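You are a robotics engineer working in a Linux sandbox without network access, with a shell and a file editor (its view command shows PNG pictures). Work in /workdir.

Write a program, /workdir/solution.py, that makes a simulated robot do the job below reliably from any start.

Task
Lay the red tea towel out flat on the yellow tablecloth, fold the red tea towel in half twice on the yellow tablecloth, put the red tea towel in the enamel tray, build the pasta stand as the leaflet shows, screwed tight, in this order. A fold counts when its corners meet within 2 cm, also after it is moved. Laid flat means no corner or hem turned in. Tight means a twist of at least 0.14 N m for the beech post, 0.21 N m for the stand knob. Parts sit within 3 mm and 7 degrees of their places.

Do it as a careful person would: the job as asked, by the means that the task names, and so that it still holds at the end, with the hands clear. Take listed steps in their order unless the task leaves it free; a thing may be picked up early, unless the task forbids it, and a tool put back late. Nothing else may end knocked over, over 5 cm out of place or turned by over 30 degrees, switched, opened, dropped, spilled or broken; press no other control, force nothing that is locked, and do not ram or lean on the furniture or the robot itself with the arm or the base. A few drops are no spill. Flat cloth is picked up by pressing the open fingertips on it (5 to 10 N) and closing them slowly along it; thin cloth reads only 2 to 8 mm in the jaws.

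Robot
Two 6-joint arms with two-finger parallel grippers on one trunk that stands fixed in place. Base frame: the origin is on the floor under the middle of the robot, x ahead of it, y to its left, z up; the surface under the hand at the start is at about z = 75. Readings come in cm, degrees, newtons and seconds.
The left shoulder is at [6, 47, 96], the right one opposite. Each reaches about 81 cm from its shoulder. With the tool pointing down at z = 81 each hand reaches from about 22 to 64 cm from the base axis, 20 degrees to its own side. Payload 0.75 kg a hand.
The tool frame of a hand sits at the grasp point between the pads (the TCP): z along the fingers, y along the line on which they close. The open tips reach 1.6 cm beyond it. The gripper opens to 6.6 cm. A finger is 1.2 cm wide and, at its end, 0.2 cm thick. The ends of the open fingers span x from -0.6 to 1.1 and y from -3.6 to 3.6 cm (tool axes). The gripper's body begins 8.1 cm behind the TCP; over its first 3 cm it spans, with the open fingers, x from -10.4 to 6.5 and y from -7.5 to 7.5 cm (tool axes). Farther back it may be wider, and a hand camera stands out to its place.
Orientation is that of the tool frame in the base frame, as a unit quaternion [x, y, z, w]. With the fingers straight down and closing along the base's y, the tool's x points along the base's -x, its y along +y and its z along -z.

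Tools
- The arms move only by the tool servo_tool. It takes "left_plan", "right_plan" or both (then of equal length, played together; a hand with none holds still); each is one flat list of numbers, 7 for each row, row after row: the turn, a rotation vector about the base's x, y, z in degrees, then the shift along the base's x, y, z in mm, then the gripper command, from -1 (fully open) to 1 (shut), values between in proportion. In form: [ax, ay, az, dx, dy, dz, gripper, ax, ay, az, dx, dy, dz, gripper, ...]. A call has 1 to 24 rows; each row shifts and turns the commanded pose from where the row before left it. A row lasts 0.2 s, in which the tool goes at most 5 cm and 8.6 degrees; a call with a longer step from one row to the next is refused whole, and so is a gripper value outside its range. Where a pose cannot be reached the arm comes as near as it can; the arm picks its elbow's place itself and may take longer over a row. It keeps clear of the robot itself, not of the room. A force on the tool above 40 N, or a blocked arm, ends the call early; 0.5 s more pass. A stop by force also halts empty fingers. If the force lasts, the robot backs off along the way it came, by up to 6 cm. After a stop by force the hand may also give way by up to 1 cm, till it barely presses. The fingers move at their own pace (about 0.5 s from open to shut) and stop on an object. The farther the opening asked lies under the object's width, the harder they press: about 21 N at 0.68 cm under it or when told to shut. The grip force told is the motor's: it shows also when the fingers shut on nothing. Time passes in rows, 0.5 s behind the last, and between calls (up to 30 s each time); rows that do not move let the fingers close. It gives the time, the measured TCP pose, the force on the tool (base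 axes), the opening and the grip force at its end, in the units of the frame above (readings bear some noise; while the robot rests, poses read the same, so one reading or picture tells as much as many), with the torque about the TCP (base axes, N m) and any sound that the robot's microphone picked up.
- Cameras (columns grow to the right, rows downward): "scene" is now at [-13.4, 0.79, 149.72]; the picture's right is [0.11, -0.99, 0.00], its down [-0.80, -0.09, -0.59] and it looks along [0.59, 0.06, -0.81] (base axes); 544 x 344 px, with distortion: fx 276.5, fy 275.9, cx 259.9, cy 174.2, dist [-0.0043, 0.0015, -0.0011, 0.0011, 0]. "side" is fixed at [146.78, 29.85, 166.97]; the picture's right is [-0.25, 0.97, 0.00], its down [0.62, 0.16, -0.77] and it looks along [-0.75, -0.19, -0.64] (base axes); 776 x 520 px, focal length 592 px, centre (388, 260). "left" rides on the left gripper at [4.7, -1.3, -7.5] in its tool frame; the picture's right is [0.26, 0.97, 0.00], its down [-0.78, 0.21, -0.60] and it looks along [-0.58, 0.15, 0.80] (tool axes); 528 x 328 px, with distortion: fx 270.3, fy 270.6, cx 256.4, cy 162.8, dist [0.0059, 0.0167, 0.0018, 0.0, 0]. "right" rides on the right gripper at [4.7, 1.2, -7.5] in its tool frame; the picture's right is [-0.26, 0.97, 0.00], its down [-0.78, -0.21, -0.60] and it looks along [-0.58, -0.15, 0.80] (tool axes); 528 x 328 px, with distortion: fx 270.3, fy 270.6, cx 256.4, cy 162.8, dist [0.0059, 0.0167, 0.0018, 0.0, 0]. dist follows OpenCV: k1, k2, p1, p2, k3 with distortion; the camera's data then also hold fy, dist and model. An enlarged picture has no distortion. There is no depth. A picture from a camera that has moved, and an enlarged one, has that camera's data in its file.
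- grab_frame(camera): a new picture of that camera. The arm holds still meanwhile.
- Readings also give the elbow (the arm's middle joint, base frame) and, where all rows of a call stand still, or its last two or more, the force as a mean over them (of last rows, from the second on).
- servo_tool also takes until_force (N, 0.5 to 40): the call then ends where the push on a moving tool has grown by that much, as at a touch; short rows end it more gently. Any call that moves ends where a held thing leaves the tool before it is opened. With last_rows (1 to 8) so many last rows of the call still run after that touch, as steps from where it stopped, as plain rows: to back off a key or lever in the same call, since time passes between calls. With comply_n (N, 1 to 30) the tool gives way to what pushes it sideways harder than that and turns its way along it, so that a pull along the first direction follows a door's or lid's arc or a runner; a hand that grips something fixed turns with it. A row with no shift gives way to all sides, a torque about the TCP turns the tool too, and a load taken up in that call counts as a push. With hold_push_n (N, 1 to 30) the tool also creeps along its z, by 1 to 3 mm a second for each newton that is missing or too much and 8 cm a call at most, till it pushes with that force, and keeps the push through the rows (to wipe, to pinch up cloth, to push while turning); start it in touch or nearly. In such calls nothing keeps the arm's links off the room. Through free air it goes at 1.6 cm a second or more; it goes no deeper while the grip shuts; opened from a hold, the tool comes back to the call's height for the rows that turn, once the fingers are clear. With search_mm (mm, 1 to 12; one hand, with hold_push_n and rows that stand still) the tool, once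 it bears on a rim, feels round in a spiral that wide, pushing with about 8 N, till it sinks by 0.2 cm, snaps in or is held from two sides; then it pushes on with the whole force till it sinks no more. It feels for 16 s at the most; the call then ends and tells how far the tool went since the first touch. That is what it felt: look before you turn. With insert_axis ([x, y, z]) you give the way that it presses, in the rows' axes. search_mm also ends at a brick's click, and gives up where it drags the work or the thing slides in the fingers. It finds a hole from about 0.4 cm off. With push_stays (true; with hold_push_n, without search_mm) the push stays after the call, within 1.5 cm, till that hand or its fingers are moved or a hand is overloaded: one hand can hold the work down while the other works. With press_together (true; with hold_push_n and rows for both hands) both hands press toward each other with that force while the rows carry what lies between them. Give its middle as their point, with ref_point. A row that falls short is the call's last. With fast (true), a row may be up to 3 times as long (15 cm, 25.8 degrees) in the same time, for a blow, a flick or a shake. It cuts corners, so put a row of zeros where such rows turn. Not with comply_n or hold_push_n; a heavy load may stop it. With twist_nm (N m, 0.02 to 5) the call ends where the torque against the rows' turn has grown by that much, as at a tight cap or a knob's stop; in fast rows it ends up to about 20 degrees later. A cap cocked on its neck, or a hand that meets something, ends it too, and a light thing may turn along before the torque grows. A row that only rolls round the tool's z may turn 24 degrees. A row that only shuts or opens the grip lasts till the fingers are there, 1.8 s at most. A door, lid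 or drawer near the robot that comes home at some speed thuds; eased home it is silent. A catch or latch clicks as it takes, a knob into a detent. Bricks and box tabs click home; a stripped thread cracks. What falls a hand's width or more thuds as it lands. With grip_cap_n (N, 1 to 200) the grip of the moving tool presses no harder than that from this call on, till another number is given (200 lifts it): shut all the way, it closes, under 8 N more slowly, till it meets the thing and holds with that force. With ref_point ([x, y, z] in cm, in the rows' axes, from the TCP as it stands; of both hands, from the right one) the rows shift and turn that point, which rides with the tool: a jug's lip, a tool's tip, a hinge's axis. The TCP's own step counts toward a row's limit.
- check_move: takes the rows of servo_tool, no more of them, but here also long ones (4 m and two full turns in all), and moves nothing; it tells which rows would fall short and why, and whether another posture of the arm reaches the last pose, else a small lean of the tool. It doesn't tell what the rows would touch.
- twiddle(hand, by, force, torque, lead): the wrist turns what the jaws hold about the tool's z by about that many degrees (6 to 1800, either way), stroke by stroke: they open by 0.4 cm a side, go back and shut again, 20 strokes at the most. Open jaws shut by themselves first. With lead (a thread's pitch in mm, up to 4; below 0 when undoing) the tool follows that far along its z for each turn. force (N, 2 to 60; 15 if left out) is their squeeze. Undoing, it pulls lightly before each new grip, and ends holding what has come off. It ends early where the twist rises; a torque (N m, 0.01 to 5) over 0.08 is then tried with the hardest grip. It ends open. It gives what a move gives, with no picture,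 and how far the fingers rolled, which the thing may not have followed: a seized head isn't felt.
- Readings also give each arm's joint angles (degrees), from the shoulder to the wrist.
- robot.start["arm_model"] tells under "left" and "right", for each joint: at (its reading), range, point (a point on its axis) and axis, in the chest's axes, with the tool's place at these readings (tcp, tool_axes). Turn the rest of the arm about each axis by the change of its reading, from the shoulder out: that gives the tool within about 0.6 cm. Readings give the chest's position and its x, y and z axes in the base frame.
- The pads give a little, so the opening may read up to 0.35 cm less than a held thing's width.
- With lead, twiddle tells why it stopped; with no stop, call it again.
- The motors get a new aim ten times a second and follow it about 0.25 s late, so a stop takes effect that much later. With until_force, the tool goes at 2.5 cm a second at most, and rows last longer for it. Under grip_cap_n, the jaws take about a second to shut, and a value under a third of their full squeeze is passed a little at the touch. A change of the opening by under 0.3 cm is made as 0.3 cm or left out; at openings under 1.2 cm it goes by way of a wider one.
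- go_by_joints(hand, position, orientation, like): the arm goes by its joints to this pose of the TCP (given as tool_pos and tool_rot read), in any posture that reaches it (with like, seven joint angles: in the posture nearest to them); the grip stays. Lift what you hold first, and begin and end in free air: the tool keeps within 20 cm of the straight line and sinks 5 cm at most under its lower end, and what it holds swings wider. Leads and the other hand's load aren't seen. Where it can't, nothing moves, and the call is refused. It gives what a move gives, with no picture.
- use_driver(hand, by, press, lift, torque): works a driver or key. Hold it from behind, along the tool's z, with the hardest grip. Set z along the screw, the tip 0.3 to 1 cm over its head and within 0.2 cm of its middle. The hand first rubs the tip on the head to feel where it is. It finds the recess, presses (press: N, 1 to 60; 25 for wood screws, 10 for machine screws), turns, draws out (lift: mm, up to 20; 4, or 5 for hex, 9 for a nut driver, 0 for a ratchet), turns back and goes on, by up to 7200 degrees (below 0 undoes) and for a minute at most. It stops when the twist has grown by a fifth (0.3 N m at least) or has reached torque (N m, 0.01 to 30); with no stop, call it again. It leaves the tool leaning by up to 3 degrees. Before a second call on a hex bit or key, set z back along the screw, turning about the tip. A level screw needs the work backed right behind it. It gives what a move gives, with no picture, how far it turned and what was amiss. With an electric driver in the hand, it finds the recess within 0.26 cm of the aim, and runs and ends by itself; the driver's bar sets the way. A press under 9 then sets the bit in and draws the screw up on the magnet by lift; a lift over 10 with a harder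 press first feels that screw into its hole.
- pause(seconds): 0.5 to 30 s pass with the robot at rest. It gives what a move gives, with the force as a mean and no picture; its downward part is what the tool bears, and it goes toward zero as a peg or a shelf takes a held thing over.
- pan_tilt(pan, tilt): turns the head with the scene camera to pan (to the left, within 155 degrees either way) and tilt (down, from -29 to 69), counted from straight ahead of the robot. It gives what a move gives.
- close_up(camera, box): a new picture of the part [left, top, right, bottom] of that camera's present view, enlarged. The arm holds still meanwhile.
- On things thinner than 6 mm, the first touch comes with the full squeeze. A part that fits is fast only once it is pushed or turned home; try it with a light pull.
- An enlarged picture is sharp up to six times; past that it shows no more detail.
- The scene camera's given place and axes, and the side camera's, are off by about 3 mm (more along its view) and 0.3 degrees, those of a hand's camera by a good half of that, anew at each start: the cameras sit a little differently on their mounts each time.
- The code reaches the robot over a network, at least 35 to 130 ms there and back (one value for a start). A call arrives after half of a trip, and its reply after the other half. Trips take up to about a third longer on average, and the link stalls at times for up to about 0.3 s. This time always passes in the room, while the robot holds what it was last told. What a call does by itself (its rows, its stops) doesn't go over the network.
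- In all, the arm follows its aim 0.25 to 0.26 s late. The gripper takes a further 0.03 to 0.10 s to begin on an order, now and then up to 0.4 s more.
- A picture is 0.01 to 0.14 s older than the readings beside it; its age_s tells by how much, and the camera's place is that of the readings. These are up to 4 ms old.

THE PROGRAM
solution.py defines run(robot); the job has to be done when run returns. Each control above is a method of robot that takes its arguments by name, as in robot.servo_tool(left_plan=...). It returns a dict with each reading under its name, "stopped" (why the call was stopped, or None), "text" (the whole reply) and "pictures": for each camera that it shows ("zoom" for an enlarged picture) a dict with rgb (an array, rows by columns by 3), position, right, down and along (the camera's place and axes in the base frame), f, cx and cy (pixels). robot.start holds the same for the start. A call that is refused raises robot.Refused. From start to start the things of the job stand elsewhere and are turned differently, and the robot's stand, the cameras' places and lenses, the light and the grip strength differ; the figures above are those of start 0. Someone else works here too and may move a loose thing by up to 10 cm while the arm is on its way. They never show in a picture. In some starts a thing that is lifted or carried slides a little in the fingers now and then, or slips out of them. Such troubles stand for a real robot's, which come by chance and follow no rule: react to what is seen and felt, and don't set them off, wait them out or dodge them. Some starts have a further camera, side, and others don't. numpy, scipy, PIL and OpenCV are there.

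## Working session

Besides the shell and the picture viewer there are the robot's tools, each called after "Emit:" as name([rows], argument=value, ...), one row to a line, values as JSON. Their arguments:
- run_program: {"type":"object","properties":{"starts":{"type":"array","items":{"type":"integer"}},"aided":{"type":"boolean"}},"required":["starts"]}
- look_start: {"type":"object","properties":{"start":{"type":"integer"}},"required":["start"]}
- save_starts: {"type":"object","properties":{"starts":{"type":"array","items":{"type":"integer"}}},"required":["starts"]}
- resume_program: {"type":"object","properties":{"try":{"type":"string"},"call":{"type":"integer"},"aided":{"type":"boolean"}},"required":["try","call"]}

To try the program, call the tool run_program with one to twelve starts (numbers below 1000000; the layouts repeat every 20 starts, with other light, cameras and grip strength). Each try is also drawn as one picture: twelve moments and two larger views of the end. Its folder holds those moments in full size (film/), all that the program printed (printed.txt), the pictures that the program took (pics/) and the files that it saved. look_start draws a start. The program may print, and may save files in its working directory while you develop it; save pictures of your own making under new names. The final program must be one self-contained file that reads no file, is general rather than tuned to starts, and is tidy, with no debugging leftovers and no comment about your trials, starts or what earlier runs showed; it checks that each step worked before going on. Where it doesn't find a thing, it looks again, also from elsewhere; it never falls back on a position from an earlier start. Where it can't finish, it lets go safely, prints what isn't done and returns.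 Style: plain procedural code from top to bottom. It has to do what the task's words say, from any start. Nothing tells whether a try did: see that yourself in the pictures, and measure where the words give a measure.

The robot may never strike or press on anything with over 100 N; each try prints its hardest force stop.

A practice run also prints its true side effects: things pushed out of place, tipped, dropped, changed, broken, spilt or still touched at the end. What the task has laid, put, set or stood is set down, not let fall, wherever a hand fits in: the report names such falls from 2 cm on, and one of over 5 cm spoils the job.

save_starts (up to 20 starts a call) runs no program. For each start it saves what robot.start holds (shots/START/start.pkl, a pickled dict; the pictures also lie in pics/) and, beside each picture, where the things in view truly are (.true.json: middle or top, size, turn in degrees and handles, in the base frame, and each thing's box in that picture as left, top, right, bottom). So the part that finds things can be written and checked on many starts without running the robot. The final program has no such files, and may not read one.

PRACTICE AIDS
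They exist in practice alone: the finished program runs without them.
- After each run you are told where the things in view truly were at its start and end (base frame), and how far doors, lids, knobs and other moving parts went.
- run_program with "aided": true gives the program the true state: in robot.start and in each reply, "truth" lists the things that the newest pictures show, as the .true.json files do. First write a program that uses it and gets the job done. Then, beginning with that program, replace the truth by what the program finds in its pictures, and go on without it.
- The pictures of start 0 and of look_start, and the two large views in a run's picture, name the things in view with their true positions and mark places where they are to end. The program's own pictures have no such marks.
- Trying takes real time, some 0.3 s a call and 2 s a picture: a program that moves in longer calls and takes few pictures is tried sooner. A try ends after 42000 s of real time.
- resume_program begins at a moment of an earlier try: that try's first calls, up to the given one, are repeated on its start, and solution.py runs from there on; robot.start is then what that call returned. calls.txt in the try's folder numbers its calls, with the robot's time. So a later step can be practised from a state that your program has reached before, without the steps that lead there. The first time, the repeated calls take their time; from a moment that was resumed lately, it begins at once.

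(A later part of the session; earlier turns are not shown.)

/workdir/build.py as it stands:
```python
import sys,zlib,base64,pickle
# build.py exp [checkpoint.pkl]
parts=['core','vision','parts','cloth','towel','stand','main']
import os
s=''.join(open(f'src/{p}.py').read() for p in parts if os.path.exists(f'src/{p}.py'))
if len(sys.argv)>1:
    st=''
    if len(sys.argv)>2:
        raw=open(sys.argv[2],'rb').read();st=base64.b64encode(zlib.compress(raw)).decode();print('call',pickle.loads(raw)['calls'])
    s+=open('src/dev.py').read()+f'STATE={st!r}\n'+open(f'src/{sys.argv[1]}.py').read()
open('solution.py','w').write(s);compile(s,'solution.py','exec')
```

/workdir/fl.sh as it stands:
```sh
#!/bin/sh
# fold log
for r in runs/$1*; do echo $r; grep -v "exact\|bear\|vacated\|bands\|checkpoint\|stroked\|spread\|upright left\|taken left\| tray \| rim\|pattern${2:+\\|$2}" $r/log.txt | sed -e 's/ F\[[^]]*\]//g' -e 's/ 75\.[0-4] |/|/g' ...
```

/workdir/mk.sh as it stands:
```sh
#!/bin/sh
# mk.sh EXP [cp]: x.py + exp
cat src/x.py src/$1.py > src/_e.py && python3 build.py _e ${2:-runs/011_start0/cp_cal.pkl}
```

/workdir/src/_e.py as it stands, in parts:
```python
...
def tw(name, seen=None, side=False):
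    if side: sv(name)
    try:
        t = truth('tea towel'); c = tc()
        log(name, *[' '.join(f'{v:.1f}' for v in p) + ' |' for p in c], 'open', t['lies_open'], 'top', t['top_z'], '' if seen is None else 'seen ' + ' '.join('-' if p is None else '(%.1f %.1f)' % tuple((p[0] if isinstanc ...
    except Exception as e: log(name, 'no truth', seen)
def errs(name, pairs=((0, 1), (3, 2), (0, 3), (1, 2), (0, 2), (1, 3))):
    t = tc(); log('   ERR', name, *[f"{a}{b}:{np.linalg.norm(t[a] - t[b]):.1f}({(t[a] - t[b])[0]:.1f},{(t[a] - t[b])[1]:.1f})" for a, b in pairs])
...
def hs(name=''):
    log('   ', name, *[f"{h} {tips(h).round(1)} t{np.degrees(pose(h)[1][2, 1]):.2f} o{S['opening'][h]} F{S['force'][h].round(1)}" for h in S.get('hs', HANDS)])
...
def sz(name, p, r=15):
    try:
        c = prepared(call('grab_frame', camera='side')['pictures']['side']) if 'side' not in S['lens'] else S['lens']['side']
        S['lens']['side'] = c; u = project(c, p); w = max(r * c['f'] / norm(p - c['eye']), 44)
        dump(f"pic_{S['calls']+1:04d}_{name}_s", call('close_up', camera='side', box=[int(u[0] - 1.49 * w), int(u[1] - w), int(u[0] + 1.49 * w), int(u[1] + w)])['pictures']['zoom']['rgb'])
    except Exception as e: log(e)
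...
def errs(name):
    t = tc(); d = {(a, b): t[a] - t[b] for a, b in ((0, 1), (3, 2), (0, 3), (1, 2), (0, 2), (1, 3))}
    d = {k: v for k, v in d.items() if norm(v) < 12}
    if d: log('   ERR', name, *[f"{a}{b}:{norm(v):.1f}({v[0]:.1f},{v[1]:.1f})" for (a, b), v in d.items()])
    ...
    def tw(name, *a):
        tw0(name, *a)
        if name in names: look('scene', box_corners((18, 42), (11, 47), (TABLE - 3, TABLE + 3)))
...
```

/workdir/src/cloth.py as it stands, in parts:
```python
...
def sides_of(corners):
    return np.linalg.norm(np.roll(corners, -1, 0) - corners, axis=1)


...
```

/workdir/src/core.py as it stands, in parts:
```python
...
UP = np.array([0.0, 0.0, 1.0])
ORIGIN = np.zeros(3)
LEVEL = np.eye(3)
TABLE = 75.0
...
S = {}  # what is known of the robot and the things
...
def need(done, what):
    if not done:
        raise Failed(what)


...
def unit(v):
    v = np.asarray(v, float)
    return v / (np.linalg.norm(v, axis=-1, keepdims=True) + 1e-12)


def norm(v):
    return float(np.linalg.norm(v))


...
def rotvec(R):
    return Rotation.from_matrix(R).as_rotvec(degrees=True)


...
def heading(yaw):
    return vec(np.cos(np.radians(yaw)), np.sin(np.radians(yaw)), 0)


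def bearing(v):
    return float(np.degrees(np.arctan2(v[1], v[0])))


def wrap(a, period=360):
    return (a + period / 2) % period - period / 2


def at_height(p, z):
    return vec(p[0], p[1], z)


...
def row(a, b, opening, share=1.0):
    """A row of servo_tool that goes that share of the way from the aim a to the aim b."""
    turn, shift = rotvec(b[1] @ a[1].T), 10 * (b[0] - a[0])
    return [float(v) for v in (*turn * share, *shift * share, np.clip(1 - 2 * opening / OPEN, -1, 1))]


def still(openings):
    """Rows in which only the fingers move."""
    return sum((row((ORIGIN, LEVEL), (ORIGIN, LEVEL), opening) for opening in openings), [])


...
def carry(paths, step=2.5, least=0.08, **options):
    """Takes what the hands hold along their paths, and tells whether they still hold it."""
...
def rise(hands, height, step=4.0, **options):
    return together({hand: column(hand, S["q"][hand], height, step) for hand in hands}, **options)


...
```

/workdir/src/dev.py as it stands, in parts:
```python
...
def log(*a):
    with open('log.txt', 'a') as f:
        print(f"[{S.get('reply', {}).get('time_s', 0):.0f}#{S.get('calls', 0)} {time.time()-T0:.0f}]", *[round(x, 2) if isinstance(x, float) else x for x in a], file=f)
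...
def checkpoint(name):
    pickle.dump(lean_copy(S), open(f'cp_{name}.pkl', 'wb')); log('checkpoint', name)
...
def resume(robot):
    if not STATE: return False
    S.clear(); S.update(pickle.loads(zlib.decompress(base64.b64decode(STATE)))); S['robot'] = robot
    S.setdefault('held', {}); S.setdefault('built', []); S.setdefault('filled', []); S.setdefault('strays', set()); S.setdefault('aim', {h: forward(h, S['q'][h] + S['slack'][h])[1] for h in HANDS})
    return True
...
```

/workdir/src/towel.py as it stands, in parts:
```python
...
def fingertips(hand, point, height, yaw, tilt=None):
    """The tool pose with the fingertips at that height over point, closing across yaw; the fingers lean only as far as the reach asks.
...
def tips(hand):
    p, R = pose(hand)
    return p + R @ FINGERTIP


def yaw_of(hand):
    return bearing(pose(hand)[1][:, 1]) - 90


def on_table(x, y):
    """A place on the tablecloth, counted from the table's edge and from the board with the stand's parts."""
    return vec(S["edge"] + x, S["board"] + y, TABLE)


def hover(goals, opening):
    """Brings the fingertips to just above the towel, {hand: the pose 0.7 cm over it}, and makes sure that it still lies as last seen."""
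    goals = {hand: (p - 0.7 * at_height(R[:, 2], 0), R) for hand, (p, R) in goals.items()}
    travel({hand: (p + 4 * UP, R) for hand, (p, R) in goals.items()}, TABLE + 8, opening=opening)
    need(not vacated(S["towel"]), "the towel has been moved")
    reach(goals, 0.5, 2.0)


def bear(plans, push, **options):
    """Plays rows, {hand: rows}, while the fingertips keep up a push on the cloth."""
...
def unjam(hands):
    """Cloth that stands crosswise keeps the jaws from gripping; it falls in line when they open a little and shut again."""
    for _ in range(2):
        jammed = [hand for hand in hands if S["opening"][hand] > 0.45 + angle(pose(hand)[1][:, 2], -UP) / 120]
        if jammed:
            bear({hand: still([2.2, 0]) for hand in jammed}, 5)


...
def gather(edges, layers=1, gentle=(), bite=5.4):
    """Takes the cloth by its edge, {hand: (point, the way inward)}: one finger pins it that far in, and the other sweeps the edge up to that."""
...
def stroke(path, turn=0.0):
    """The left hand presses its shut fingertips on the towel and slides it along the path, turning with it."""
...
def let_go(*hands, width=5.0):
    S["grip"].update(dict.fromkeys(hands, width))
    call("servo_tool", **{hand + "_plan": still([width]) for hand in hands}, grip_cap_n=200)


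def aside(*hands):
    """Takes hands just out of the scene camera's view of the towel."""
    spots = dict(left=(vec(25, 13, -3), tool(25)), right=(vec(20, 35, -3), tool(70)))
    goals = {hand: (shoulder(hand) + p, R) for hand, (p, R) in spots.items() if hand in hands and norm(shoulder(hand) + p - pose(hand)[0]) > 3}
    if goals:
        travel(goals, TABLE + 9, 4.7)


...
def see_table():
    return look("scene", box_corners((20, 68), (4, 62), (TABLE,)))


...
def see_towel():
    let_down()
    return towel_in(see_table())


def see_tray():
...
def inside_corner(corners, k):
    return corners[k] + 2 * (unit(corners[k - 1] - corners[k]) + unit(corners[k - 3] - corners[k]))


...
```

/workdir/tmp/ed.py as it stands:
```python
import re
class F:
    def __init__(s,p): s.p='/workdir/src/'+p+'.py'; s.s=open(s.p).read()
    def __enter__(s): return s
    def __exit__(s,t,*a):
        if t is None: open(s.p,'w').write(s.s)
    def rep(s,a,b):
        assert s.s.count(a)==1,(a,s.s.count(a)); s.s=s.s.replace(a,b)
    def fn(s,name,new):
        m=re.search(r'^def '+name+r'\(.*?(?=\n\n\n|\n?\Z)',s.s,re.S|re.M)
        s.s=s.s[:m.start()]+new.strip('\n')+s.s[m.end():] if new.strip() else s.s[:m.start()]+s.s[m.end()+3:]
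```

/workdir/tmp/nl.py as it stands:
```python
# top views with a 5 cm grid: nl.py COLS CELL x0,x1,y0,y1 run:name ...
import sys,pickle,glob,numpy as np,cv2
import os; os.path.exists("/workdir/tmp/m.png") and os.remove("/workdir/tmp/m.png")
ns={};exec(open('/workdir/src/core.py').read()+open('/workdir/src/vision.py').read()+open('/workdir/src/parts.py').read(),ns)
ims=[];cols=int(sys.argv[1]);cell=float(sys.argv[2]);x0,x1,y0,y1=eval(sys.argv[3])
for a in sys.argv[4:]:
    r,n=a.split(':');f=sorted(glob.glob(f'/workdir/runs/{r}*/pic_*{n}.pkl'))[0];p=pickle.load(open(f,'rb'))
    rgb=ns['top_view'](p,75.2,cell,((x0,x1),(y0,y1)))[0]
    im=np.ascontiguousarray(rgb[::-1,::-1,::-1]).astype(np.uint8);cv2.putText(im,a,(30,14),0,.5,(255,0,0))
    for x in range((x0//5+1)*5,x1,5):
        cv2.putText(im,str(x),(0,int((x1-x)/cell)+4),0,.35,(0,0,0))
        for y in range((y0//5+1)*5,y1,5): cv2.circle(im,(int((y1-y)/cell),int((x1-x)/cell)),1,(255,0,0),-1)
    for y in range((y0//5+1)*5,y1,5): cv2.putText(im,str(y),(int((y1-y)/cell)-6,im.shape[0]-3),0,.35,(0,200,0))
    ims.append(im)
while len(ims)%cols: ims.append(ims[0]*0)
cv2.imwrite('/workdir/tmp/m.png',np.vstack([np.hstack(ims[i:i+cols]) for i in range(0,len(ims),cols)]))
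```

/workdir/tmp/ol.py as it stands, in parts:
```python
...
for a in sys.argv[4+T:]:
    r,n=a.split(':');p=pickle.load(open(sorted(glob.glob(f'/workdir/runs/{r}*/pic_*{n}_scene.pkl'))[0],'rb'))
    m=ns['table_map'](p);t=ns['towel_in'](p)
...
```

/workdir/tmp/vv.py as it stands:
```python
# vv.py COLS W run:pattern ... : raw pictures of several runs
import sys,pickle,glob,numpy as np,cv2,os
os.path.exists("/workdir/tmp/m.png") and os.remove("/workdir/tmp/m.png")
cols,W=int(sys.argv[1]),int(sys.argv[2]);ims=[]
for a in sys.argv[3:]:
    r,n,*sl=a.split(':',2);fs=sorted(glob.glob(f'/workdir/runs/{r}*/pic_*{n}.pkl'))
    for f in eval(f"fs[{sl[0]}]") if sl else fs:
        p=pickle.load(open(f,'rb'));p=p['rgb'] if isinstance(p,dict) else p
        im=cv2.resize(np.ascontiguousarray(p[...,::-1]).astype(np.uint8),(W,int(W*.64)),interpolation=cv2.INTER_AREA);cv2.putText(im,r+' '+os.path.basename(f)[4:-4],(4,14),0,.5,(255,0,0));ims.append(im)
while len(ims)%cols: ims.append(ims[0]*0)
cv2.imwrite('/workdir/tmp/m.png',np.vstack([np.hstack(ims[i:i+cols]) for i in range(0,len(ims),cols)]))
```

```bash
cd /workdir && ls runs/120_start3 | grep pic_ | tr '\n' ' ' | sed 's/pic_0//g;s/_scene.pkl//g'; python3 tmp/nl.py 4 0.1 18,58,8,48 120:0160_scene 120:0164_scene 120:0173_scene 120:0185_scene 120:0213_scene 120:0223_scene 120:0228_scene 120:0237_scene
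```

```text
128 129 131 138 140 147 149 157 160 164 166 173 174 176 185 186 187 189 196 198 205 207 213 215 223 228 230 237 239 
```

View /workdir/tmp/m.png

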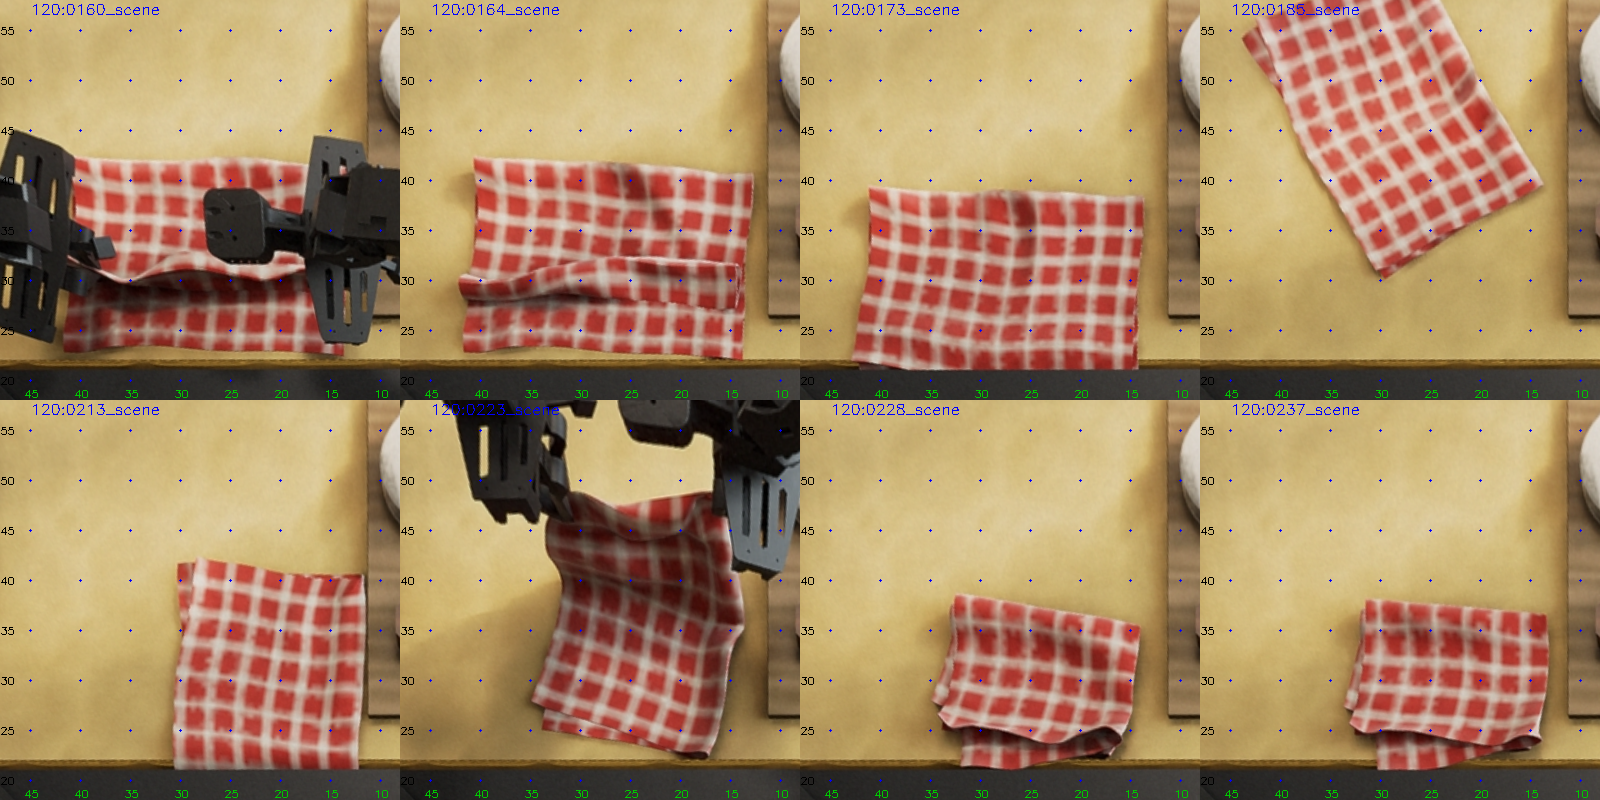

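```bash
cd /workdir && ./fl.sh 120 'ERR\| sides \| lean \|shut \|slid ' | sed -n '/#173/,/#223 near/p' | cut -c1-100; ./fl.sh 117 'ERR\| sides \| lean \|shut \|slid ' | sed -n '/#210/,/#250 near/p' | cut -c1-100
```

```text
#173 seen 20.7 14.3 74.2|20.3 15.2 74.5|22.6 43.0 75.6|21.0 42.5 74.1| seen (21.0 14.3) (37.9 13.4) 
#173 SIDES [16.92 27.21 17.91 28.61]
#174 seen 20.7 14.3 74.2|20.3 15.2 74.5|22.6 43.0 75.6|21.0 42.5 74.1| seen (21.0 14.3) (38.0 13.4) 
#185 seen 31.0 29.9| 31.6 30.4 75.6|56.9 42.5 75.6|55.3 44.1| seen (39.5 13.6) (62.2 26.3) (54.8 44.
#186 seen 31.0 29.9| 31.6 30.4 75.6|56.9 42.5 75.6|55.3 44.1| seen (39.5 13.6) (62.2 26.3) (54.8 44.
#187 seen 31.0 29.9| 31.6 30.4 75.6|56.9 42.5 75.6|55.3 44.1| seen (39.5 13.6) (62.2 26.3) (54.8 44.
#187 out 22.66 [34.47 12.38 75. ] 0.35 85.32
#187 slide -28.66 0.65 47.25 20.95 35.52 14.87
#196 seen 26.8 31.6| 27.7 31.8 75.7|55.4 28.6 75.6|54.8 30.6| seen (24.4 12.6) (51.7 11.4) (54.3 30.
#196 out -7.95 [39.64 12.38 75. ] 0.69 63.54
#196 slide 0.0 1.49 37.66 21.43 25.31 21.75
#205 seen 22.2 30.9 67.7|20.3 31.2 68.6|43.1 28.4 75.6|42.8 30.4| seen (20.9 12.5) (39.8 11.3) (42.2
#205 out -7.48 [39.6 12.38 75. ] 0.69 56.42
#213 seen 22.2 30.9 67.7|20.4 31.2 68.5|43.0 28.4 75.6|42.7 30.4| seen (20.9 12.5) (39.9 11.6) (42.1
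#213 out -6.92 [39.56 12.38 75. ] 0.68 56.71
#213 planned [40.23 12.81 41.69 26.3 ]
#217 pressed left [39.4 26.7 74.9] o6.36 right [38.4 13.1 75.2] o6.33
#218 pinched left [36.6 26.9 75. ] o0.45 right [36. 13.7 75.3] o0.39
#218 pinched 22.1 31.1 68.1|20.4 31.6 69.8|37.8 28.8 77.1|39.1 28.1 75.6| 
#223 seen 26.0 34.1| 28.6 35.0 75.6|40.7 29.6 85.5|42.0 28.9 84.2| seen (21.9 16.5) (48.8 16.5) (46.
#223 drawn left [39.7 27.8 83.5] o0.36 right [39.8 14.4 83.9] o0.39
#223 drawn 26.0 34.1| 28.6 35.0 75.6|40.7 29.6 85.5|42.0 28.9 84.2| 
#223 near [22.71 16.87 25.14 33.3 ] span 13.48
#210 seen 31.6 31.8| 31.7 31.9 75.7|57.1 43.5| 57.3 43.2| seen (38.6 14.2) (62.3 26.2) (56.4 42.7) (
#211 seen 31.6 31.8| 31.7 31.9 75.7|57.1 43.5| 57.3 43.2| seen (38.6 14.2) (62.2 26.2) (56.4 42.7) (
#212 seen 31.6 31.8| 31.7 31.9 75.7|57.1 43.5| 57.3 43.2| seen (38.6 14.2) (62.3 26.2) (56.4 42.7) (
#212 out 19.67 [35.11 12.43 75. ] 0.4 84.81
#212 slide -25.67 0.76 45.87 20.13 33.85 14.06
#221 seen 26.8 31.4| 27.2 30.9 75.8|54.2 29.4| 54.8 29.6| seen (24.2 12.3) (51.6 11.8) (53.7 28.8) (
#221 out -7.02 [39.48 12.43 75. ] 0.68 63.83
#221 slide 0.0 1.92 37.41 20.92 25.01 20.9
#230 seen 22.2 30.6 67.6|20.4 30.1 67.5|41.8 28.9| 42.5 29.1| seen (21.1 12.1) (39.0 11.2) (41.3 28.
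#230 out -7.53 [39.52 12.43 75. ] 0.68 55.91
#239 seen 22.2 30.2 67.5|20.2 29.6 67.5|41.8 29.2| 42.4 29.4| seen (21.1 11.7) (40.1 11.7) (41.3 28.
#239 out -4.22 [39.22 12.43 75. ] 0.65 57.0
#239 planned [40.74 12.9 41.14 25.5 ]
#244 pressed left [39. 25.7 74.9] o6.33 right [39. 13.3 75.3] o6.33
#246 pinched left [36. 25.8 75. ] o0.3 right [36.4 13.7 75.3] o0.42
#246 pinched 21.7 28.8 66.0|20.5 27.8 66.1|36.9 29.4 78.5|38.1 29.4 75.9| 
#250 seen 24.5 31.1| 24.4 30.4 75.5|40.0 30.1 87.0|41.7 30.1 84.4| seen (22.2 11.9) (49.7 16.4) (46.
#250 drawn left [39.8 26.6 83.6] o0.3 right [39.8 14.2 84.3] o0.3
#250 drawn 24.5 31.1| 24.4 30.4 75.5|40.0 30.1 87.0|41.7 30.1 84.4| 
#250 near [21.91 12.07 23.7 30.3 ] span 12.34
```

```bash
cd /workdir; python3 - <<'E'
import sys; sys.path.append('tmp')
from ed import F
with F('towel') as f:
    f.rep('''row((ORIGIN, LEVEL), (ORIGIN, turn), S["grip"][hand]) + still([S["grip"][hand]] * (2 if k else 4))''', '''row((ORIGIN, LEVEL), (ORIGIN, turn), S["grip"][hand], 8 / max(norm(rotvec(turn)), 8)) + still([S["grip"][hand]] * (2 if k else 4))''')
E
cat > src/e49.py <<'E'
def pin(point):
    hover({"right": fingertips("right", point, 0.7, 90, 0)}, 0)
    bear({"right": still([0] * 5)}, 5, push_stays=True)
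def fold2(grip_at=8.0, short=3.6, bite=5.0):
    towel = see_towel(); c = towel['corners']
    u, v = unit(c[2] - c[3]), unit(c[3] - c[0]); w = unit(c[1] - c[0])
    pin(inside_corner(c, 0) + max(S['edge'] - c[0, 0], 0) * w)
    point, inward = c[3] + grip_at * u, np.cross(u, UP)
    point += inward * (((towel["outline"] - point) @ inward)[abs((towel["outline"] - point) @ u) < 0.7].min() - 0.1)
    gather(dict(left=(point, inward)), 2, bite=bite); unjam(['left'])
    hs('pinched'); tw('pinched')
    start, end = at_height(tips('left'), TABLE), c[0] + grip_at * w + short * v
    y0 = yaw_of('left'); y1 = y0 + wrap(bearing(w) - bearing(u))
    arc = [(0, 1.5), (0.15, 5.5), (0.4, 8.5), (0.55, 9.5)], [(0.8, 9), (1, 6.5), (1, 1.6)]
    for k, part in enumerate(arc):
        need(carry({'left': [fingertips('left', start + t * (end - start), h, y0 + t * (y1 - y0), 0) for t, h in part]}, 1.2), 'slipped')
        hs('arc'); tw('arc'); sz('a', c.mean(0), 14)
        if k == 0: rise(['right'], TABLE + 5, rest=0); aside('right')
    see_table()
    let_go('left', width=3.2)
    t = see_towel(); errs('F2'); log('SIDES', sides_of(t['corners'])); checkpoint('fold2'); sz('a', c.mean(0), 14)
def run(robot):
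    resume(robot)
    try: fold2()
    except Failed as e: log('FAILED', e)
E
./mk.sh e49 runs/117_start3/cp_fold1.pkl
```

```text
call 198
```

Emit:
resume_program(try="117_start3", call=198, aided=true)

```text
start 3: the program ran to its end; ended at 363 s after 16 calls; force stops 1, the hardest at 40 N; side effects: towel tray was pushed out of place; pasta towel is still touched; picture: runs/121_start3/film.png
truly, at the start (base frame, cm): red tea towel middle [46.3, 26.5, 75.9], its own corners [[29.9, 33.9, 75.1], [28.1, 20.8, 75.1], [63.4, 20.1, 75.1], [61.7, 34.9, 75.1]], 51% lying open; yellow tablecloth top [58.6, 16.1, 75.0], turned -90.0 degrees; towel tray top [41.3, 52.3, 75.4], turned -93.0 degrees; marble foot middle [50.1, 3.1, 77.6], turned -90.0 degrees; walnut hub middle [34.6, 5.1, 77.0], turned -90.0 degrees; brass washer middle [49.1, -12.9, 76.9], turned -90.0 degrees; drying rod middle [36.1, -2.4, 77.1], turned -90.0 degrees; drying rod middle [36.1, -6.2, 77.1], turned -90.0 degrees; drying rod middle [36.1, -10.0, 77.1], turned -90.0 degrees; drying rod middle [36.1, -13.8, 77.1], turned -90.0 degrees; drying rod middle [36.1, -17.6, 77.1], turned -90.0 degrees; drying rod middle [36.1, -21.4, 77.1], turned -90.0 degrees; drying rod middle [36.1, -25.2, 77.1], turned -90.0 degrees; drying rod middle [36.1, -29.0, 77.1], turned -90.0 degrees; beech post middle [55.6, -17.8, 77.7], turned 0.0 degrees; stand knob middle [49.1, -20.9, 77.4], turned -90.0 degrees
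truly, at the end (base frame, cm): red tea towel middle [31.3, 24.4, 79.1], its own corners [[28.2, 30.2, 82.5], [21.1, 16.8, 75.0], [20.9, 16.8, 75.7], [26.1, 30.4, 83.5]], 29% lying open; yellow tablecloth top [58.6, 16.1, 75.0], turned -90.0 degrees; towel tray top [46.1, 59.1, 75.4], turned -91.0 degrees; marble foot middle [50.1, 3.1, 77.6], turned -90.0 degrees; walnut hub middle [37.7, 4.6, 77.0], turned -91.0 degrees; brass washer middle [49.1, -12.9, 76.9], turned -90.0 degrees; drying rod middle [36.1, -2.4, 77.1], turned -90.0 degrees; drying rod middle [36.1, -6.2, 77.1], turned -90.0 degrees; drying rod middle [36.1, -10.0, 77.1], turned -90.0 degrees; drying rod middle [36.1, -13.8, 77.1], turned -90.0 degrees; drying rod middle [36.1, -17.6, 77.1], turned -90.0 degrees; drying rod middle [36.1, -21.4, 77.1], turned -90.0 degrees; drying rod middle [36.1, -25.2, 77.1], turned -90.0 degrees; drying rod middle [36.1, -29.0, 77.1], turned -90.0 degrees; beech post middle [55.6, -17.8, 77.7], turned 0.0 degrees; stand knob middle [49.1, -20.9, 77.4], turned -90.0 degrees
```

```bash
cd /workdir && ./fl.sh 121; python3 tmp/vv.py 3 480 121:_s 121:scene:-2:
```

```text
runs/121_start3
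#199 seen 21.5 16.9 74.9|21.4 17.1 75.8|25.9 44.5| 26.2 44.5| seen (20.8 16.8) (39.4 13.0) (42.1 40.8) (25.6 44.0)
#208 pressed left [33. 40.1 74.9] o6.3 right [24.1 17.9 75.4] o0.0
#209 pinched left [32.1 36.8 75. ] o0.33 right [24.1 17.9 75.4] o0.0
#209 pinched 21.5 17.1| 21.4 17.1 75.6|27.8 41.1| 29.0 41.2| 
#210 arc left [31. 26.7 84.2] o0.33 right [24.1 17.9 75.4] o0.0
#210 arc 21.5 17.1| 21.4 17.1 75.6|26.5 30.8 83.5|28.5 30.4 82.5| 
#214 stopped: servo_tool stopped in row 4 (right hand): the force on the tool passed its limit at 40 N (the readings are from after the stop); the com
#214 FAILED an arm was stopped on its way
```

View /workdir/tmp/m.png

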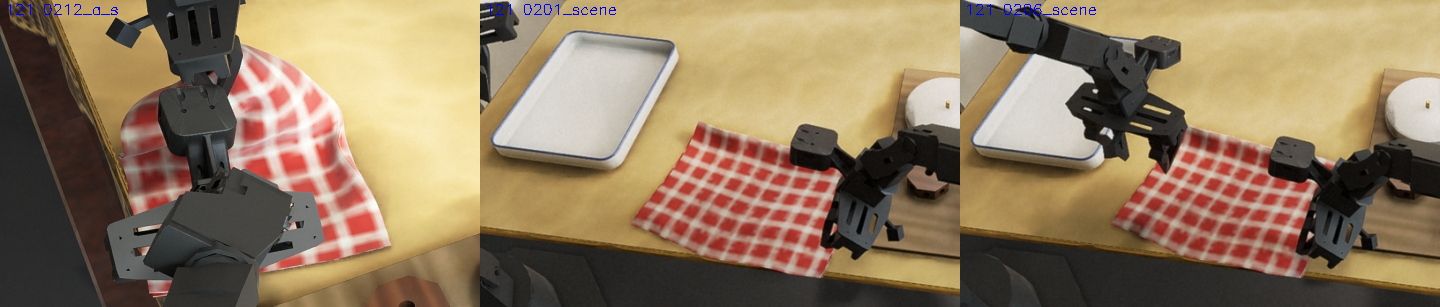

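```bash
cd /workdir && python3 - <<'E'
s=open('src/e49.py').read()
s=s.replace("        if k == 0: rise(['right'], TABLE + 5, rest=0); aside('right')\n","")
s=s.replace("    hs('pinched'); tw('pinched')\n","    hs('pinched'); tw('pinched'); aside('right')\n")
open('src/e49.py','w').write(s)
E
./mk.sh e49 runs/117_start3/cp_fold1.pkl
```

```text
call 198
```

Emit:
resume_program(try="117_start3", call=198, aided=true)

```text
start 3: the program ran to its end; ended at 370 s after 21 calls; force stops 0; side effects: towel tray was pushed out of place; picture: runs/122_start3/film.png
truly, at the start (base frame, cm): red tea towel middle [46.3, 26.5, 75.9], its own corners [[29.9, 33.9, 75.1], [28.1, 20.8, 75.1], [63.4, 20.1, 75.1], [61.7, 34.9, 75.1]], 51% lying open; yellow tablecloth top [58.6, 16.1, 75.0], turned -90.0 degrees; towel tray top [41.3, 52.3, 75.4], turned -93.0 degrees; marble foot middle [50.1, 3.1, 77.6], turned -90.0 degrees; walnut hub middle [34.6, 5.1, 77.0], turned -90.0 degrees; brass washer middle [49.1, -12.9, 76.9], turned -90.0 degrees; drying rod middle [36.1, -2.4, 77.1], turned -90.0 degrees; drying rod middle [36.1, -6.2, 77.1], turned -90.0 degrees; drying rod middle [36.1, -10.0, 77.1], turned -90.0 degrees; drying rod middle [36.1, -13.8, 77.1], turned -90.0 degrees; drying rod middle [36.1, -17.6, 77.1], turned -90.0 degrees; drying rod middle [36.1, -21.4, 77.1], turned -90.0 degrees; drying rod middle [36.1, -25.2, 77.1], turned -90.0 degrees; drying rod middle [36.1, -29.0, 77.1], turned -90.0 degrees; beech post middle [55.6, -17.8, 77.7], turned 0.0 degrees; stand knob middle [49.1, -20.9, 77.4], turned -90.0 degrees
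truly, at the end (base frame, cm): red tea towel middle [30.9, 20.3, 75.9], its own corners [[22.8, 19.0, 75.7], [21.6, 18.0, 75.1], [21.4, 18.0, 75.4], [21.9, 16.7, 77.2]], 25% lying open; yellow tablecloth top [58.6, 16.1, 75.0], turned -90.0 degrees; towel tray top [46.1, 59.1, 75.4], turned -91.0 degrees; marble foot middle [50.1, 3.1, 77.6], turned -90.0 degrees; walnut hub middle [37.7, 4.6, 77.0], turned -91.0 degrees; brass washer middle [49.1, -12.9, 76.9], turned -90.0 degrees; drying rod middle [36.1, -2.4, 77.1], turned -90.0 degrees; drying rod middle [36.1, -6.2, 77.1], turned -90.0 degrees; drying rod middle [36.1, -10.0, 77.1], turned -90.0 degrees; drying rod middle [36.1, -13.8, 77.1], turned -90.0 degrees; drying rod middle [36.1, -17.6, 77.1], turned -90.0 degrees; drying rod middle [36.1, -21.4, 77.1], turned -90.0 degrees; drying rod middle [36.1, -25.2, 77.1], turned -90.0 degrees; drying rod middle [36.1, -29.0, 77.1], turned -90.0 degrees; beech post middle [55.6, -17.8, 77.7], turned 0.0 degrees; stand knob middle [49.1, -20.9, 77.4], turned -90.0 degrees
```

```bash
cd /workdir && ./fl.sh 122 | sed 's/ right \[ 2.*//'; python3 tmp/vv.py 3 480 122:_s 122:scene:-2:
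```

```text
runs/122_start3
#199 seen 21.5 16.9 74.9|21.4 17.1 75.8|25.9 44.5| 26.2 44.5| seen (20.9 16.8) (39.4 13.0) (42.2 40.8) (25.6 44.0)
#207 pressed left [33.1 39.9 74.9] o6.3 right [24.2 18.2 75.4] o0.0
#208 pinched left [32.3 36.7 75. ] o0.42 right [24.2 18.2 75.4] o0.0
#208 pinched 21.5 17.1| 21.4 17.2 75.6|27.8 42.0 77.0|27.6 40.5 76.3| 
#210 arc left [31.1 26.6 84.2] o0.39
#210 arc 22.0 18.2| 21.9 18.2 75.7|26.6 30.4 83.8|25.9 29.6 82.1| 
#213 arc left [29.3 19.1 76.5] o0.39
#213 arc 22.0 18.2| 21.9 18.2 75.5|25.2 21.8 75.7|23.6 21.6 75.6| 
#218 seen 22.0 18.2| 21.8 18.2| 22.3 16.9 77.2|23.2 19.2 75.7| seen (20.9 13.3) (38.6 14.8) (41.5 25.3) (22.1 29.0)
#218 ERR F2 01:0.4(0.2,0.0,-0.3) 32:2.9(0.9,2.3,-1.5) 03:1.7(-1.2,-1.0,-0.6) 12:2.3(-0.5,1.3,-1.8) 02:2.5(-0.3,1.3,-2.1) 13:1.7(-1.4,-1.0,-0.3)
#218 SIDES [17.82 10.8 19.71 15.75]
```

View /workdir/tmp/m.png

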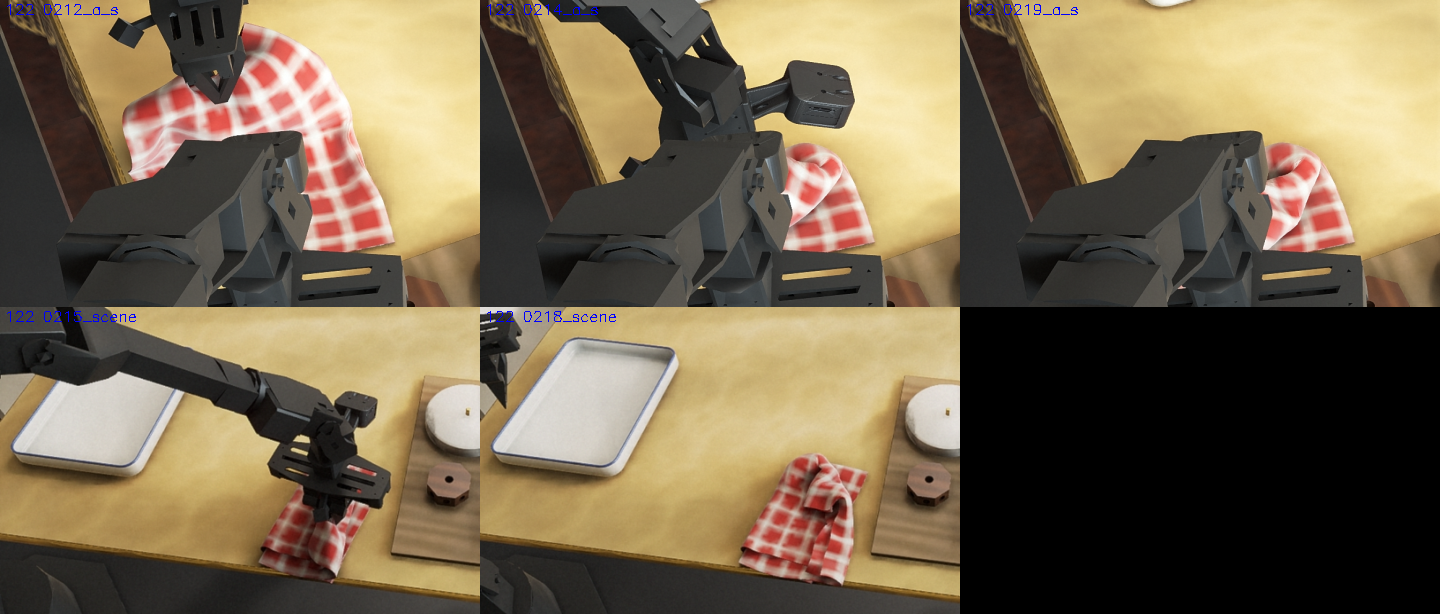

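```bash
cd /workdir; cat > src/e50.py <<'E'
def put(mode='hang', bite=6.1):
    c = see_towel()["corners"]; middle, yaw = see_tray(); errs('before')
    out = unit(c[1] - c[3])
    gather({"left": (c[1] - 0.8 * out, -out)}, 4, bite=bite)
    hs('pinched'); errs('gathered')
    start, ahead, y0 = at_height(tips("left"), TABLE), heading(yaw + 36), yaw_of('left')
    y1 = y0 + wrap(bearing(ahead) - bearing(out))
    up = [(start - back * out, height, y0) for back, height in ((0, 2), (3, 12), (9, 24))] + [(middle - 11 * ahead, 24, y1)]
    down = [(middle + by * ahead, height, y1) for by, height in ((-11, 21), (-8.5, 17), (0, 9), (6, 3.5), (7.5, 2.2))]
    for path in (up, down):
        need(carry({"left": [fingertips("left", *at) for at in path]}, 1.5, rest=3), "the towel slipped from the hand")
        hs('carried'); errs('carried'); tw('carried'); sz('c', at_height(tips('left'), (tips('left')[2] + 75) / 2), 14)
    let_go("left", width=3.5)
    rise(["left"], TABLE + 10, rest=0)
    middle, yaw = see_tray()
    tw('in'); errs('in'); sz('in', middle, 13)
def run(robot):
    resume(robot)
    try: put()
    except Failed as e: log('FAILED', e)
E
./mk.sh e50 runs/119_start3/cp_fold2.pkl
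```

```text
call 279
```

Emit:
resume_program(try="119_start3", call=279, aided=true)

```text
start 3: the program ran to its end; ended at 515 s after 20 calls; force stops 0; side effects: towel tray was pushed out of place; picture: runs/123_start3/film.png
truly, at the start (base frame, cm): red tea towel middle [46.3, 26.5, 75.9], its own corners [[29.9, 33.9, 75.1], [28.1, 20.8, 75.1], [63.4, 20.1, 75.1], [61.7, 34.9, 75.1]], 51% lying open; yellow tablecloth top [58.6, 16.1, 75.0], turned -90.0 degrees; towel tray top [41.3, 52.3, 75.4], turned -93.0 degrees; marble foot middle [50.1, 3.1, 77.6], turned -90.0 degrees; walnut hub middle [34.6, 5.1, 77.0], turned -90.0 degrees; brass washer middle [49.1, -12.9, 76.9], turned -90.0 degrees; drying rod middle [36.1, -2.4, 77.1], turned -90.0 degrees; drying rod middle [36.1, -6.2, 77.1], turned -90.0 degrees; drying rod middle [36.1, -10.0, 77.1], turned -90.0 degrees; drying rod middle [36.1, -13.8, 77.1], turned -90.0 degrees; drying rod middle [36.1, -17.6, 77.1], turned -90.0 degrees; drying rod middle [36.1, -21.4, 77.1], turned -90.0 degrees; drying rod middle [36.1, -25.2, 77.1], turned -90.0 degrees; drying rod middle [36.1, -29.0, 77.1], turned -90.0 degrees; beech post middle [55.6, -17.8, 77.7], turned 0.0 degrees; stand knob middle [49.1, -20.9, 77.4], turned -90.0 degrees
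truly, at the end (base frame, cm): red tea towel middle [47.1, 60.3, 76.2], its own corners [[38.8, 54.8, 76.2], [45.9, 65.2, 75.5], [37.5, 55.4, 75.6], [39.3, 54.0, 75.7]], 26% lying open; yellow tablecloth top [58.6, 16.1, 75.0], turned -90.0 degrees; towel tray top [46.1, 59.1, 75.4], turned -91.0 degrees; marble foot middle [50.1, 3.1, 77.6], turned -90.0 degrees; walnut hub middle [37.7, 4.6, 77.0], turned -91.0 degrees; brass washer middle [49.1, -12.9, 76.9], turned -90.0 degrees; drying rod middle [36.1, -2.5, 77.1], turned -90.0 degrees; drying rod middle [36.1, -6.3, 77.1], turned -90.0 degrees; drying rod middle [36.1, -10.1, 77.1], turned -90.0 degrees; drying rod middle [36.1, -13.9, 77.1], turned -90.0 degrees; drying rod middle [36.1, -17.7, 77.1], turned -90.0 degrees; drying rod middle [36.1, -21.5, 77.1], turned -90.0 degrees; drying rod middle [36.1, -25.3, 77.1], turned -90.0 degrees; drying rod middle [36.1, -29.1, 77.1], turned -90.0 degrees; beech post middle [55.6, -17.8, 77.7], turned 0.0 degrees; stand knob middle [49.1, -20.9, 77.4], turned -90.0 degrees
```

```bash
cd /workdir && ./fl.sh 123 | sed 's/ right \[ 2.*//'; python3 tmp/vv.py 4 420 123:_s 123:scene:-1:
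```

```text
runs/123_start3
#280 seen 24.3 33.4| 24.2 33.0 75.6|24.2 32.0 75.6|25.0 32.6 76.4| seen (21.2 14.6) (36.7 13.6) (37.0 32.5) (23.6 32.4)
#281 ERR before 01:0.6(0.1,0.4,-0.5) 32:1.3(0.8,0.6,0.8) 03:1.6(-0.7,0.7,-1.3) 12:0.9(0.0,0.9,0.0) 02:1.4(0.1,1.3,-0.5) 13:1.2(-0.8,0.3,-0.8)
#286 pressed left [34.4 16.9 75. ] o6.54
#287 pinched left [32.7 19.3 75.1] o0.6
#287 ERR gathered 01:0.6(0.1,0.4,-0.5) 32:1.2(0.7,0.6,0.7) 03:1.6(-0.7,0.7,-1.2) 12:0.9(-0.1,0.9,0.0) 02:1.4(0.0,1.3,-0.5) 13:1.1(-0.8,0.3,-0.7)
#289 carried left [36.7 52.5 99.1] o0.3
#289 ERR carried 01:2.7(-0.6,2.4,-1.1) 32:1.3(-1.2,0.2,0.4) 03:5.0(-0.1,3.8,-3.3) 12:2.5(-0.7,1.6,-1.8) 02:5.1(-1.3,4.0,-2.9) 13:2.7(0.5,1.4,-2.2)
#289 carried 37.2 57.1 80.8|37.8 54.8 81.9|38.5 53.1 83.7|37.3 53.4 84.1| 
#293 carried left [50.9 63.1 76.6] o0.3
#293 ERR carried 32:1.2(-0.5,0.9,0.6) 12:2.2(-1.7,1.3,0.4) 13:1.3(-1.2,0.4,-0.2)
#293 carried 46.4 65.5 75.5|38.2 55.6 76.2|39.9 54.4 75.8|39.4 55.2 76.4| 
#298 in 46.3 65.5 75.5|37.9 55.6 75.6|39.7 54.2 75.7|39.2 55.0 76.2| 
#298 ERR in 32:1.1(-0.5,0.8,0.5) 12:2.3(-1.8,1.4,-0.1) 13:1.6(-1.3,0.6,-0.6)
```

View /workdir/tmp/m.png

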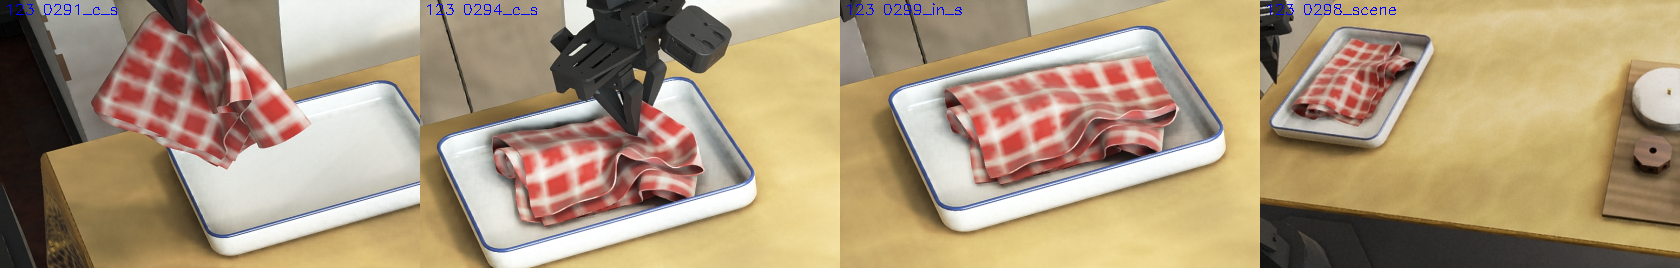

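```bash
cd /workdir; cat > src/e50.py <<'E'
def put(bite=6.1):
    c = see_towel()["corners"]; middle, yaw = see_tray()
    stroke([inside_corner(c, 1), on_table(17, 9.5), on_table(18.5, 19.5), on_table(18, 32)], 90)
    c = see_towel()["corners"]; errs('turned'); checkpoint('near'); sz('t', c.mean(0), 14)
    out = unit(c[2] - c[0]); log(bearing(out))
    gather({"left": (c[2] - 0.8 * out, -out)}, 4, bite=bite)
    hs('pinched'); errs('gathered')
    start, ahead, y0 = at_height(tips("left"), TABLE), heading(yaw + 36), yaw_of('left')
    y1 = y0 + wrap(bearing(ahead) - bearing(out)); end = middle + 7.5 * ahead
    for path in (((0, 1.5), (0.1, 4), (0.3, 5), (0.6, 5)), ((0.85, 4.5), (1, 2.2))):
        need(carry({"left": [fingertips("left", start + t * (end - start), h, y0 + t * (y1 - y0)) for t, h in path]}, 1.2, rest=1), "the towel slipped from the hand")
        hs('carried'); errs('carried'); tw('carried'); sz('c', at_height(tips('left') - 5 * ahead, 77), 14)
    let_go("left", width=3.5)
    rise(["left"], TABLE + 10, rest=0)
    middle, yaw = see_tray()
    tw('in'); errs('in'); sz('in', middle, 13)
def run(robot):
    resume(robot)
    try: put()
    except Failed as e: log('FAILED', e)
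E
./mk.sh e50 runs/119_start3/cp_fold2.pkl
```

```text
call 279
```

Emit:
resume_program(try="119_start3", call=279, aided=true)

```text
start 3: the program ran to its end; ended at 528 s after 30 calls; force stops 0; side effects: towel tray was pushed out of place; picture: runs/124_start3/film.png
truly, at the start (base frame, cm): red tea towel middle [46.3, 26.5, 75.9], its own corners [[29.9, 33.9, 75.1], [28.1, 20.8, 75.1], [63.4, 20.1, 75.1], [61.7, 34.9, 75.1]], 51% lying open; yellow tablecloth top [58.6, 16.1, 75.0], turned -90.0 degrees; towel tray top [41.3, 52.3, 75.4], turned -93.0 degrees; marble foot middle [50.1, 3.1, 77.6], turned -90.0 degrees; walnut hub middle [34.6, 5.1, 77.0], turned -90.0 degrees; brass washer middle [49.1, -12.9, 76.9], turned -90.0 degrees; drying rod middle [36.1, -2.4, 77.1], turned -90.0 degrees; drying rod middle [36.1, -6.2, 77.1], turned -90.0 degrees; drying rod middle [36.1, -10.0, 77.1], turned -90.0 degrees; drying rod middle [36.1, -13.8, 77.1], turned -90.0 degrees; drying rod middle [36.1, -17.6, 77.1], turned -90.0 degrees; drying rod middle [36.1, -21.4, 77.1], turned -90.0 degrees; drying rod middle [36.1, -25.2, 77.1], turned -90.0 degrees; drying rod middle [36.1, -29.0, 77.1], turned -90.0 degrees; beech post middle [55.6, -17.8, 77.7], turned 0.0 degrees; stand knob middle [49.1, -20.9, 77.4], turned -90.0 degrees
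truly, at the end (base frame, cm): red tea towel middle [46.8, 58.0, 76.0], its own corners [[40.4, 51.3, 76.5], [37.4, 50.3, 75.5], [37.9, 50.3, 76.0], [40.0, 50.8, 76.0]], 27% lying open; yellow tablecloth top [58.6, 16.1, 75.0], turned -90.0 degrees; towel tray top [46.1, 59.1, 75.4], turned -91.0 degrees; marble foot middle [50.1, 3.1, 77.6], turned -90.0 degrees; walnut hub middle [37.7, 4.6, 77.0], turned -91.0 degrees; brass washer middle [49.1, -12.9, 76.9], turned -90.0 degrees; drying rod middle [36.1, -2.5, 77.1], turned -90.0 degrees; drying rod middle [36.1, -6.3, 77.1], turned -90.0 degrees; drying rod middle [36.1, -10.1, 77.1], turned -90.0 degrees; drying rod middle [36.1, -13.9, 77.1], turned -90.0 degrees; drying rod middle [36.1, -17.7, 77.1], turned -90.0 degrees; drying rod middle [36.1, -21.5, 77.1], turned -90.0 degrees; drying rod middle [36.1, -25.3, 77.1], turned -90.0 degrees; drying rod middle [36.1, -29.1, 77.1], turned -90.0 degrees; beech post middle [55.6, -17.8, 77.7], turned 0.0 degrees; stand knob middle [49.1, -20.9, 77.4], turned -90.0 degrees
```

```bash
cd /workdir && ./fl.sh 124 | sed 's/ right \[ 2.*//'; python3 tmp/vv.py 3 420 124:_s 124:scene:-1:
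```

```text
runs/124_start3
#280 seen 24.3 33.4| 24.2 33.0 75.6|24.2 32.0 75.6|25.0 32.6 76.4| seen (21.2 14.6) (36.7 13.6) (37.0 32.5) (23.5 32.4)
#293 seen 27.5 28.4| 27.9 28.6 75.6|28.8 29.1 75.6|28.0 29.9 76.3| seen (27.1 28.2) (45.4 31.2) (41.6 46.3) (24.3 41.7)
#293 ERR turned 01:0.6(-0.4,-0.1,-0.5) 32:1.3(-0.8,0.8,0.7) 03:1.9(-0.5,-1.4,-1.2) 12:1.0(-0.9,-0.5,0.0) 02:1.5(-1.3,-0.6,-0.5) 13:1.5(-0.1,-1.3,-0.7)
#295 51.07
#299 pressed left [39.1 43.2 75.2] o6.54
#300 pinched left [37.4 40.6 75.1] o0.36
#300 ERR gathered 01:0.7(-0.4,-0.1,-0.6) 32:1.0(0.4,0.9,0.3) 03:2.4(-1.7,-1.5,-0.8) 12:1.0(-0.9,-0.5,0.1) 02:1.5(-1.3,-0.6,-0.5) 13:1.9(-1.3,-1.4,-0.2
#301 carried left [45.6 53.5 79.8] o0.3
#301 ERR carried 01:0.7(-0.4,-0.1,-0.6) 32:0.9(0.4,0.8,0.1) 03:3.1(-2.5,-1.7,-0.5) 12:1.9(-1.7,-0.8,0.2) 02:2.3(-2.1,-0.9,-0.4) 13:2.6(-2.1,-1.6,0.1)
#301 carried 34.4 39.9| 34.8 40.0 75.7|36.5 40.8 75.5|36.9 41.5 75.6| 
#303 carried left [51.5 63.3 76.9] o0.3
#303 ERR carried 01:0.7(-0.5,0.0,-0.5) 32:0.8(0.4,0.5,0.5) 03:3.4(-3.1,-1.1,-1.0) 12:2.3(-2.2,-0.6,0.0) 02:2.8(-2.7,-0.6,-0.5) 13:2.9(-2.6,-1.1,-0.5)
#303 carried 37.9 50.6 75.5|38.4 50.6 76.0|40.6 51.2 76.0|41.0 51.8 76.5| 
#308 in 37.8 50.5 75.5|38.3 50.5 76.0|40.4 51.0 76.0|40.8 51.5 76.5| 
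#308 ERR in 01:0.7(-0.5,0.0,-0.5) 32:0.8(0.4,0.5,0.5) 03:3.3(-3.0,-1.0,-1.0) 12:2.2(-2.1,-0.5,0.0) 02:2.7(-2.6,-0.5,-0.5) 13:2.7(-2.5,-1.0,-0.5)
```

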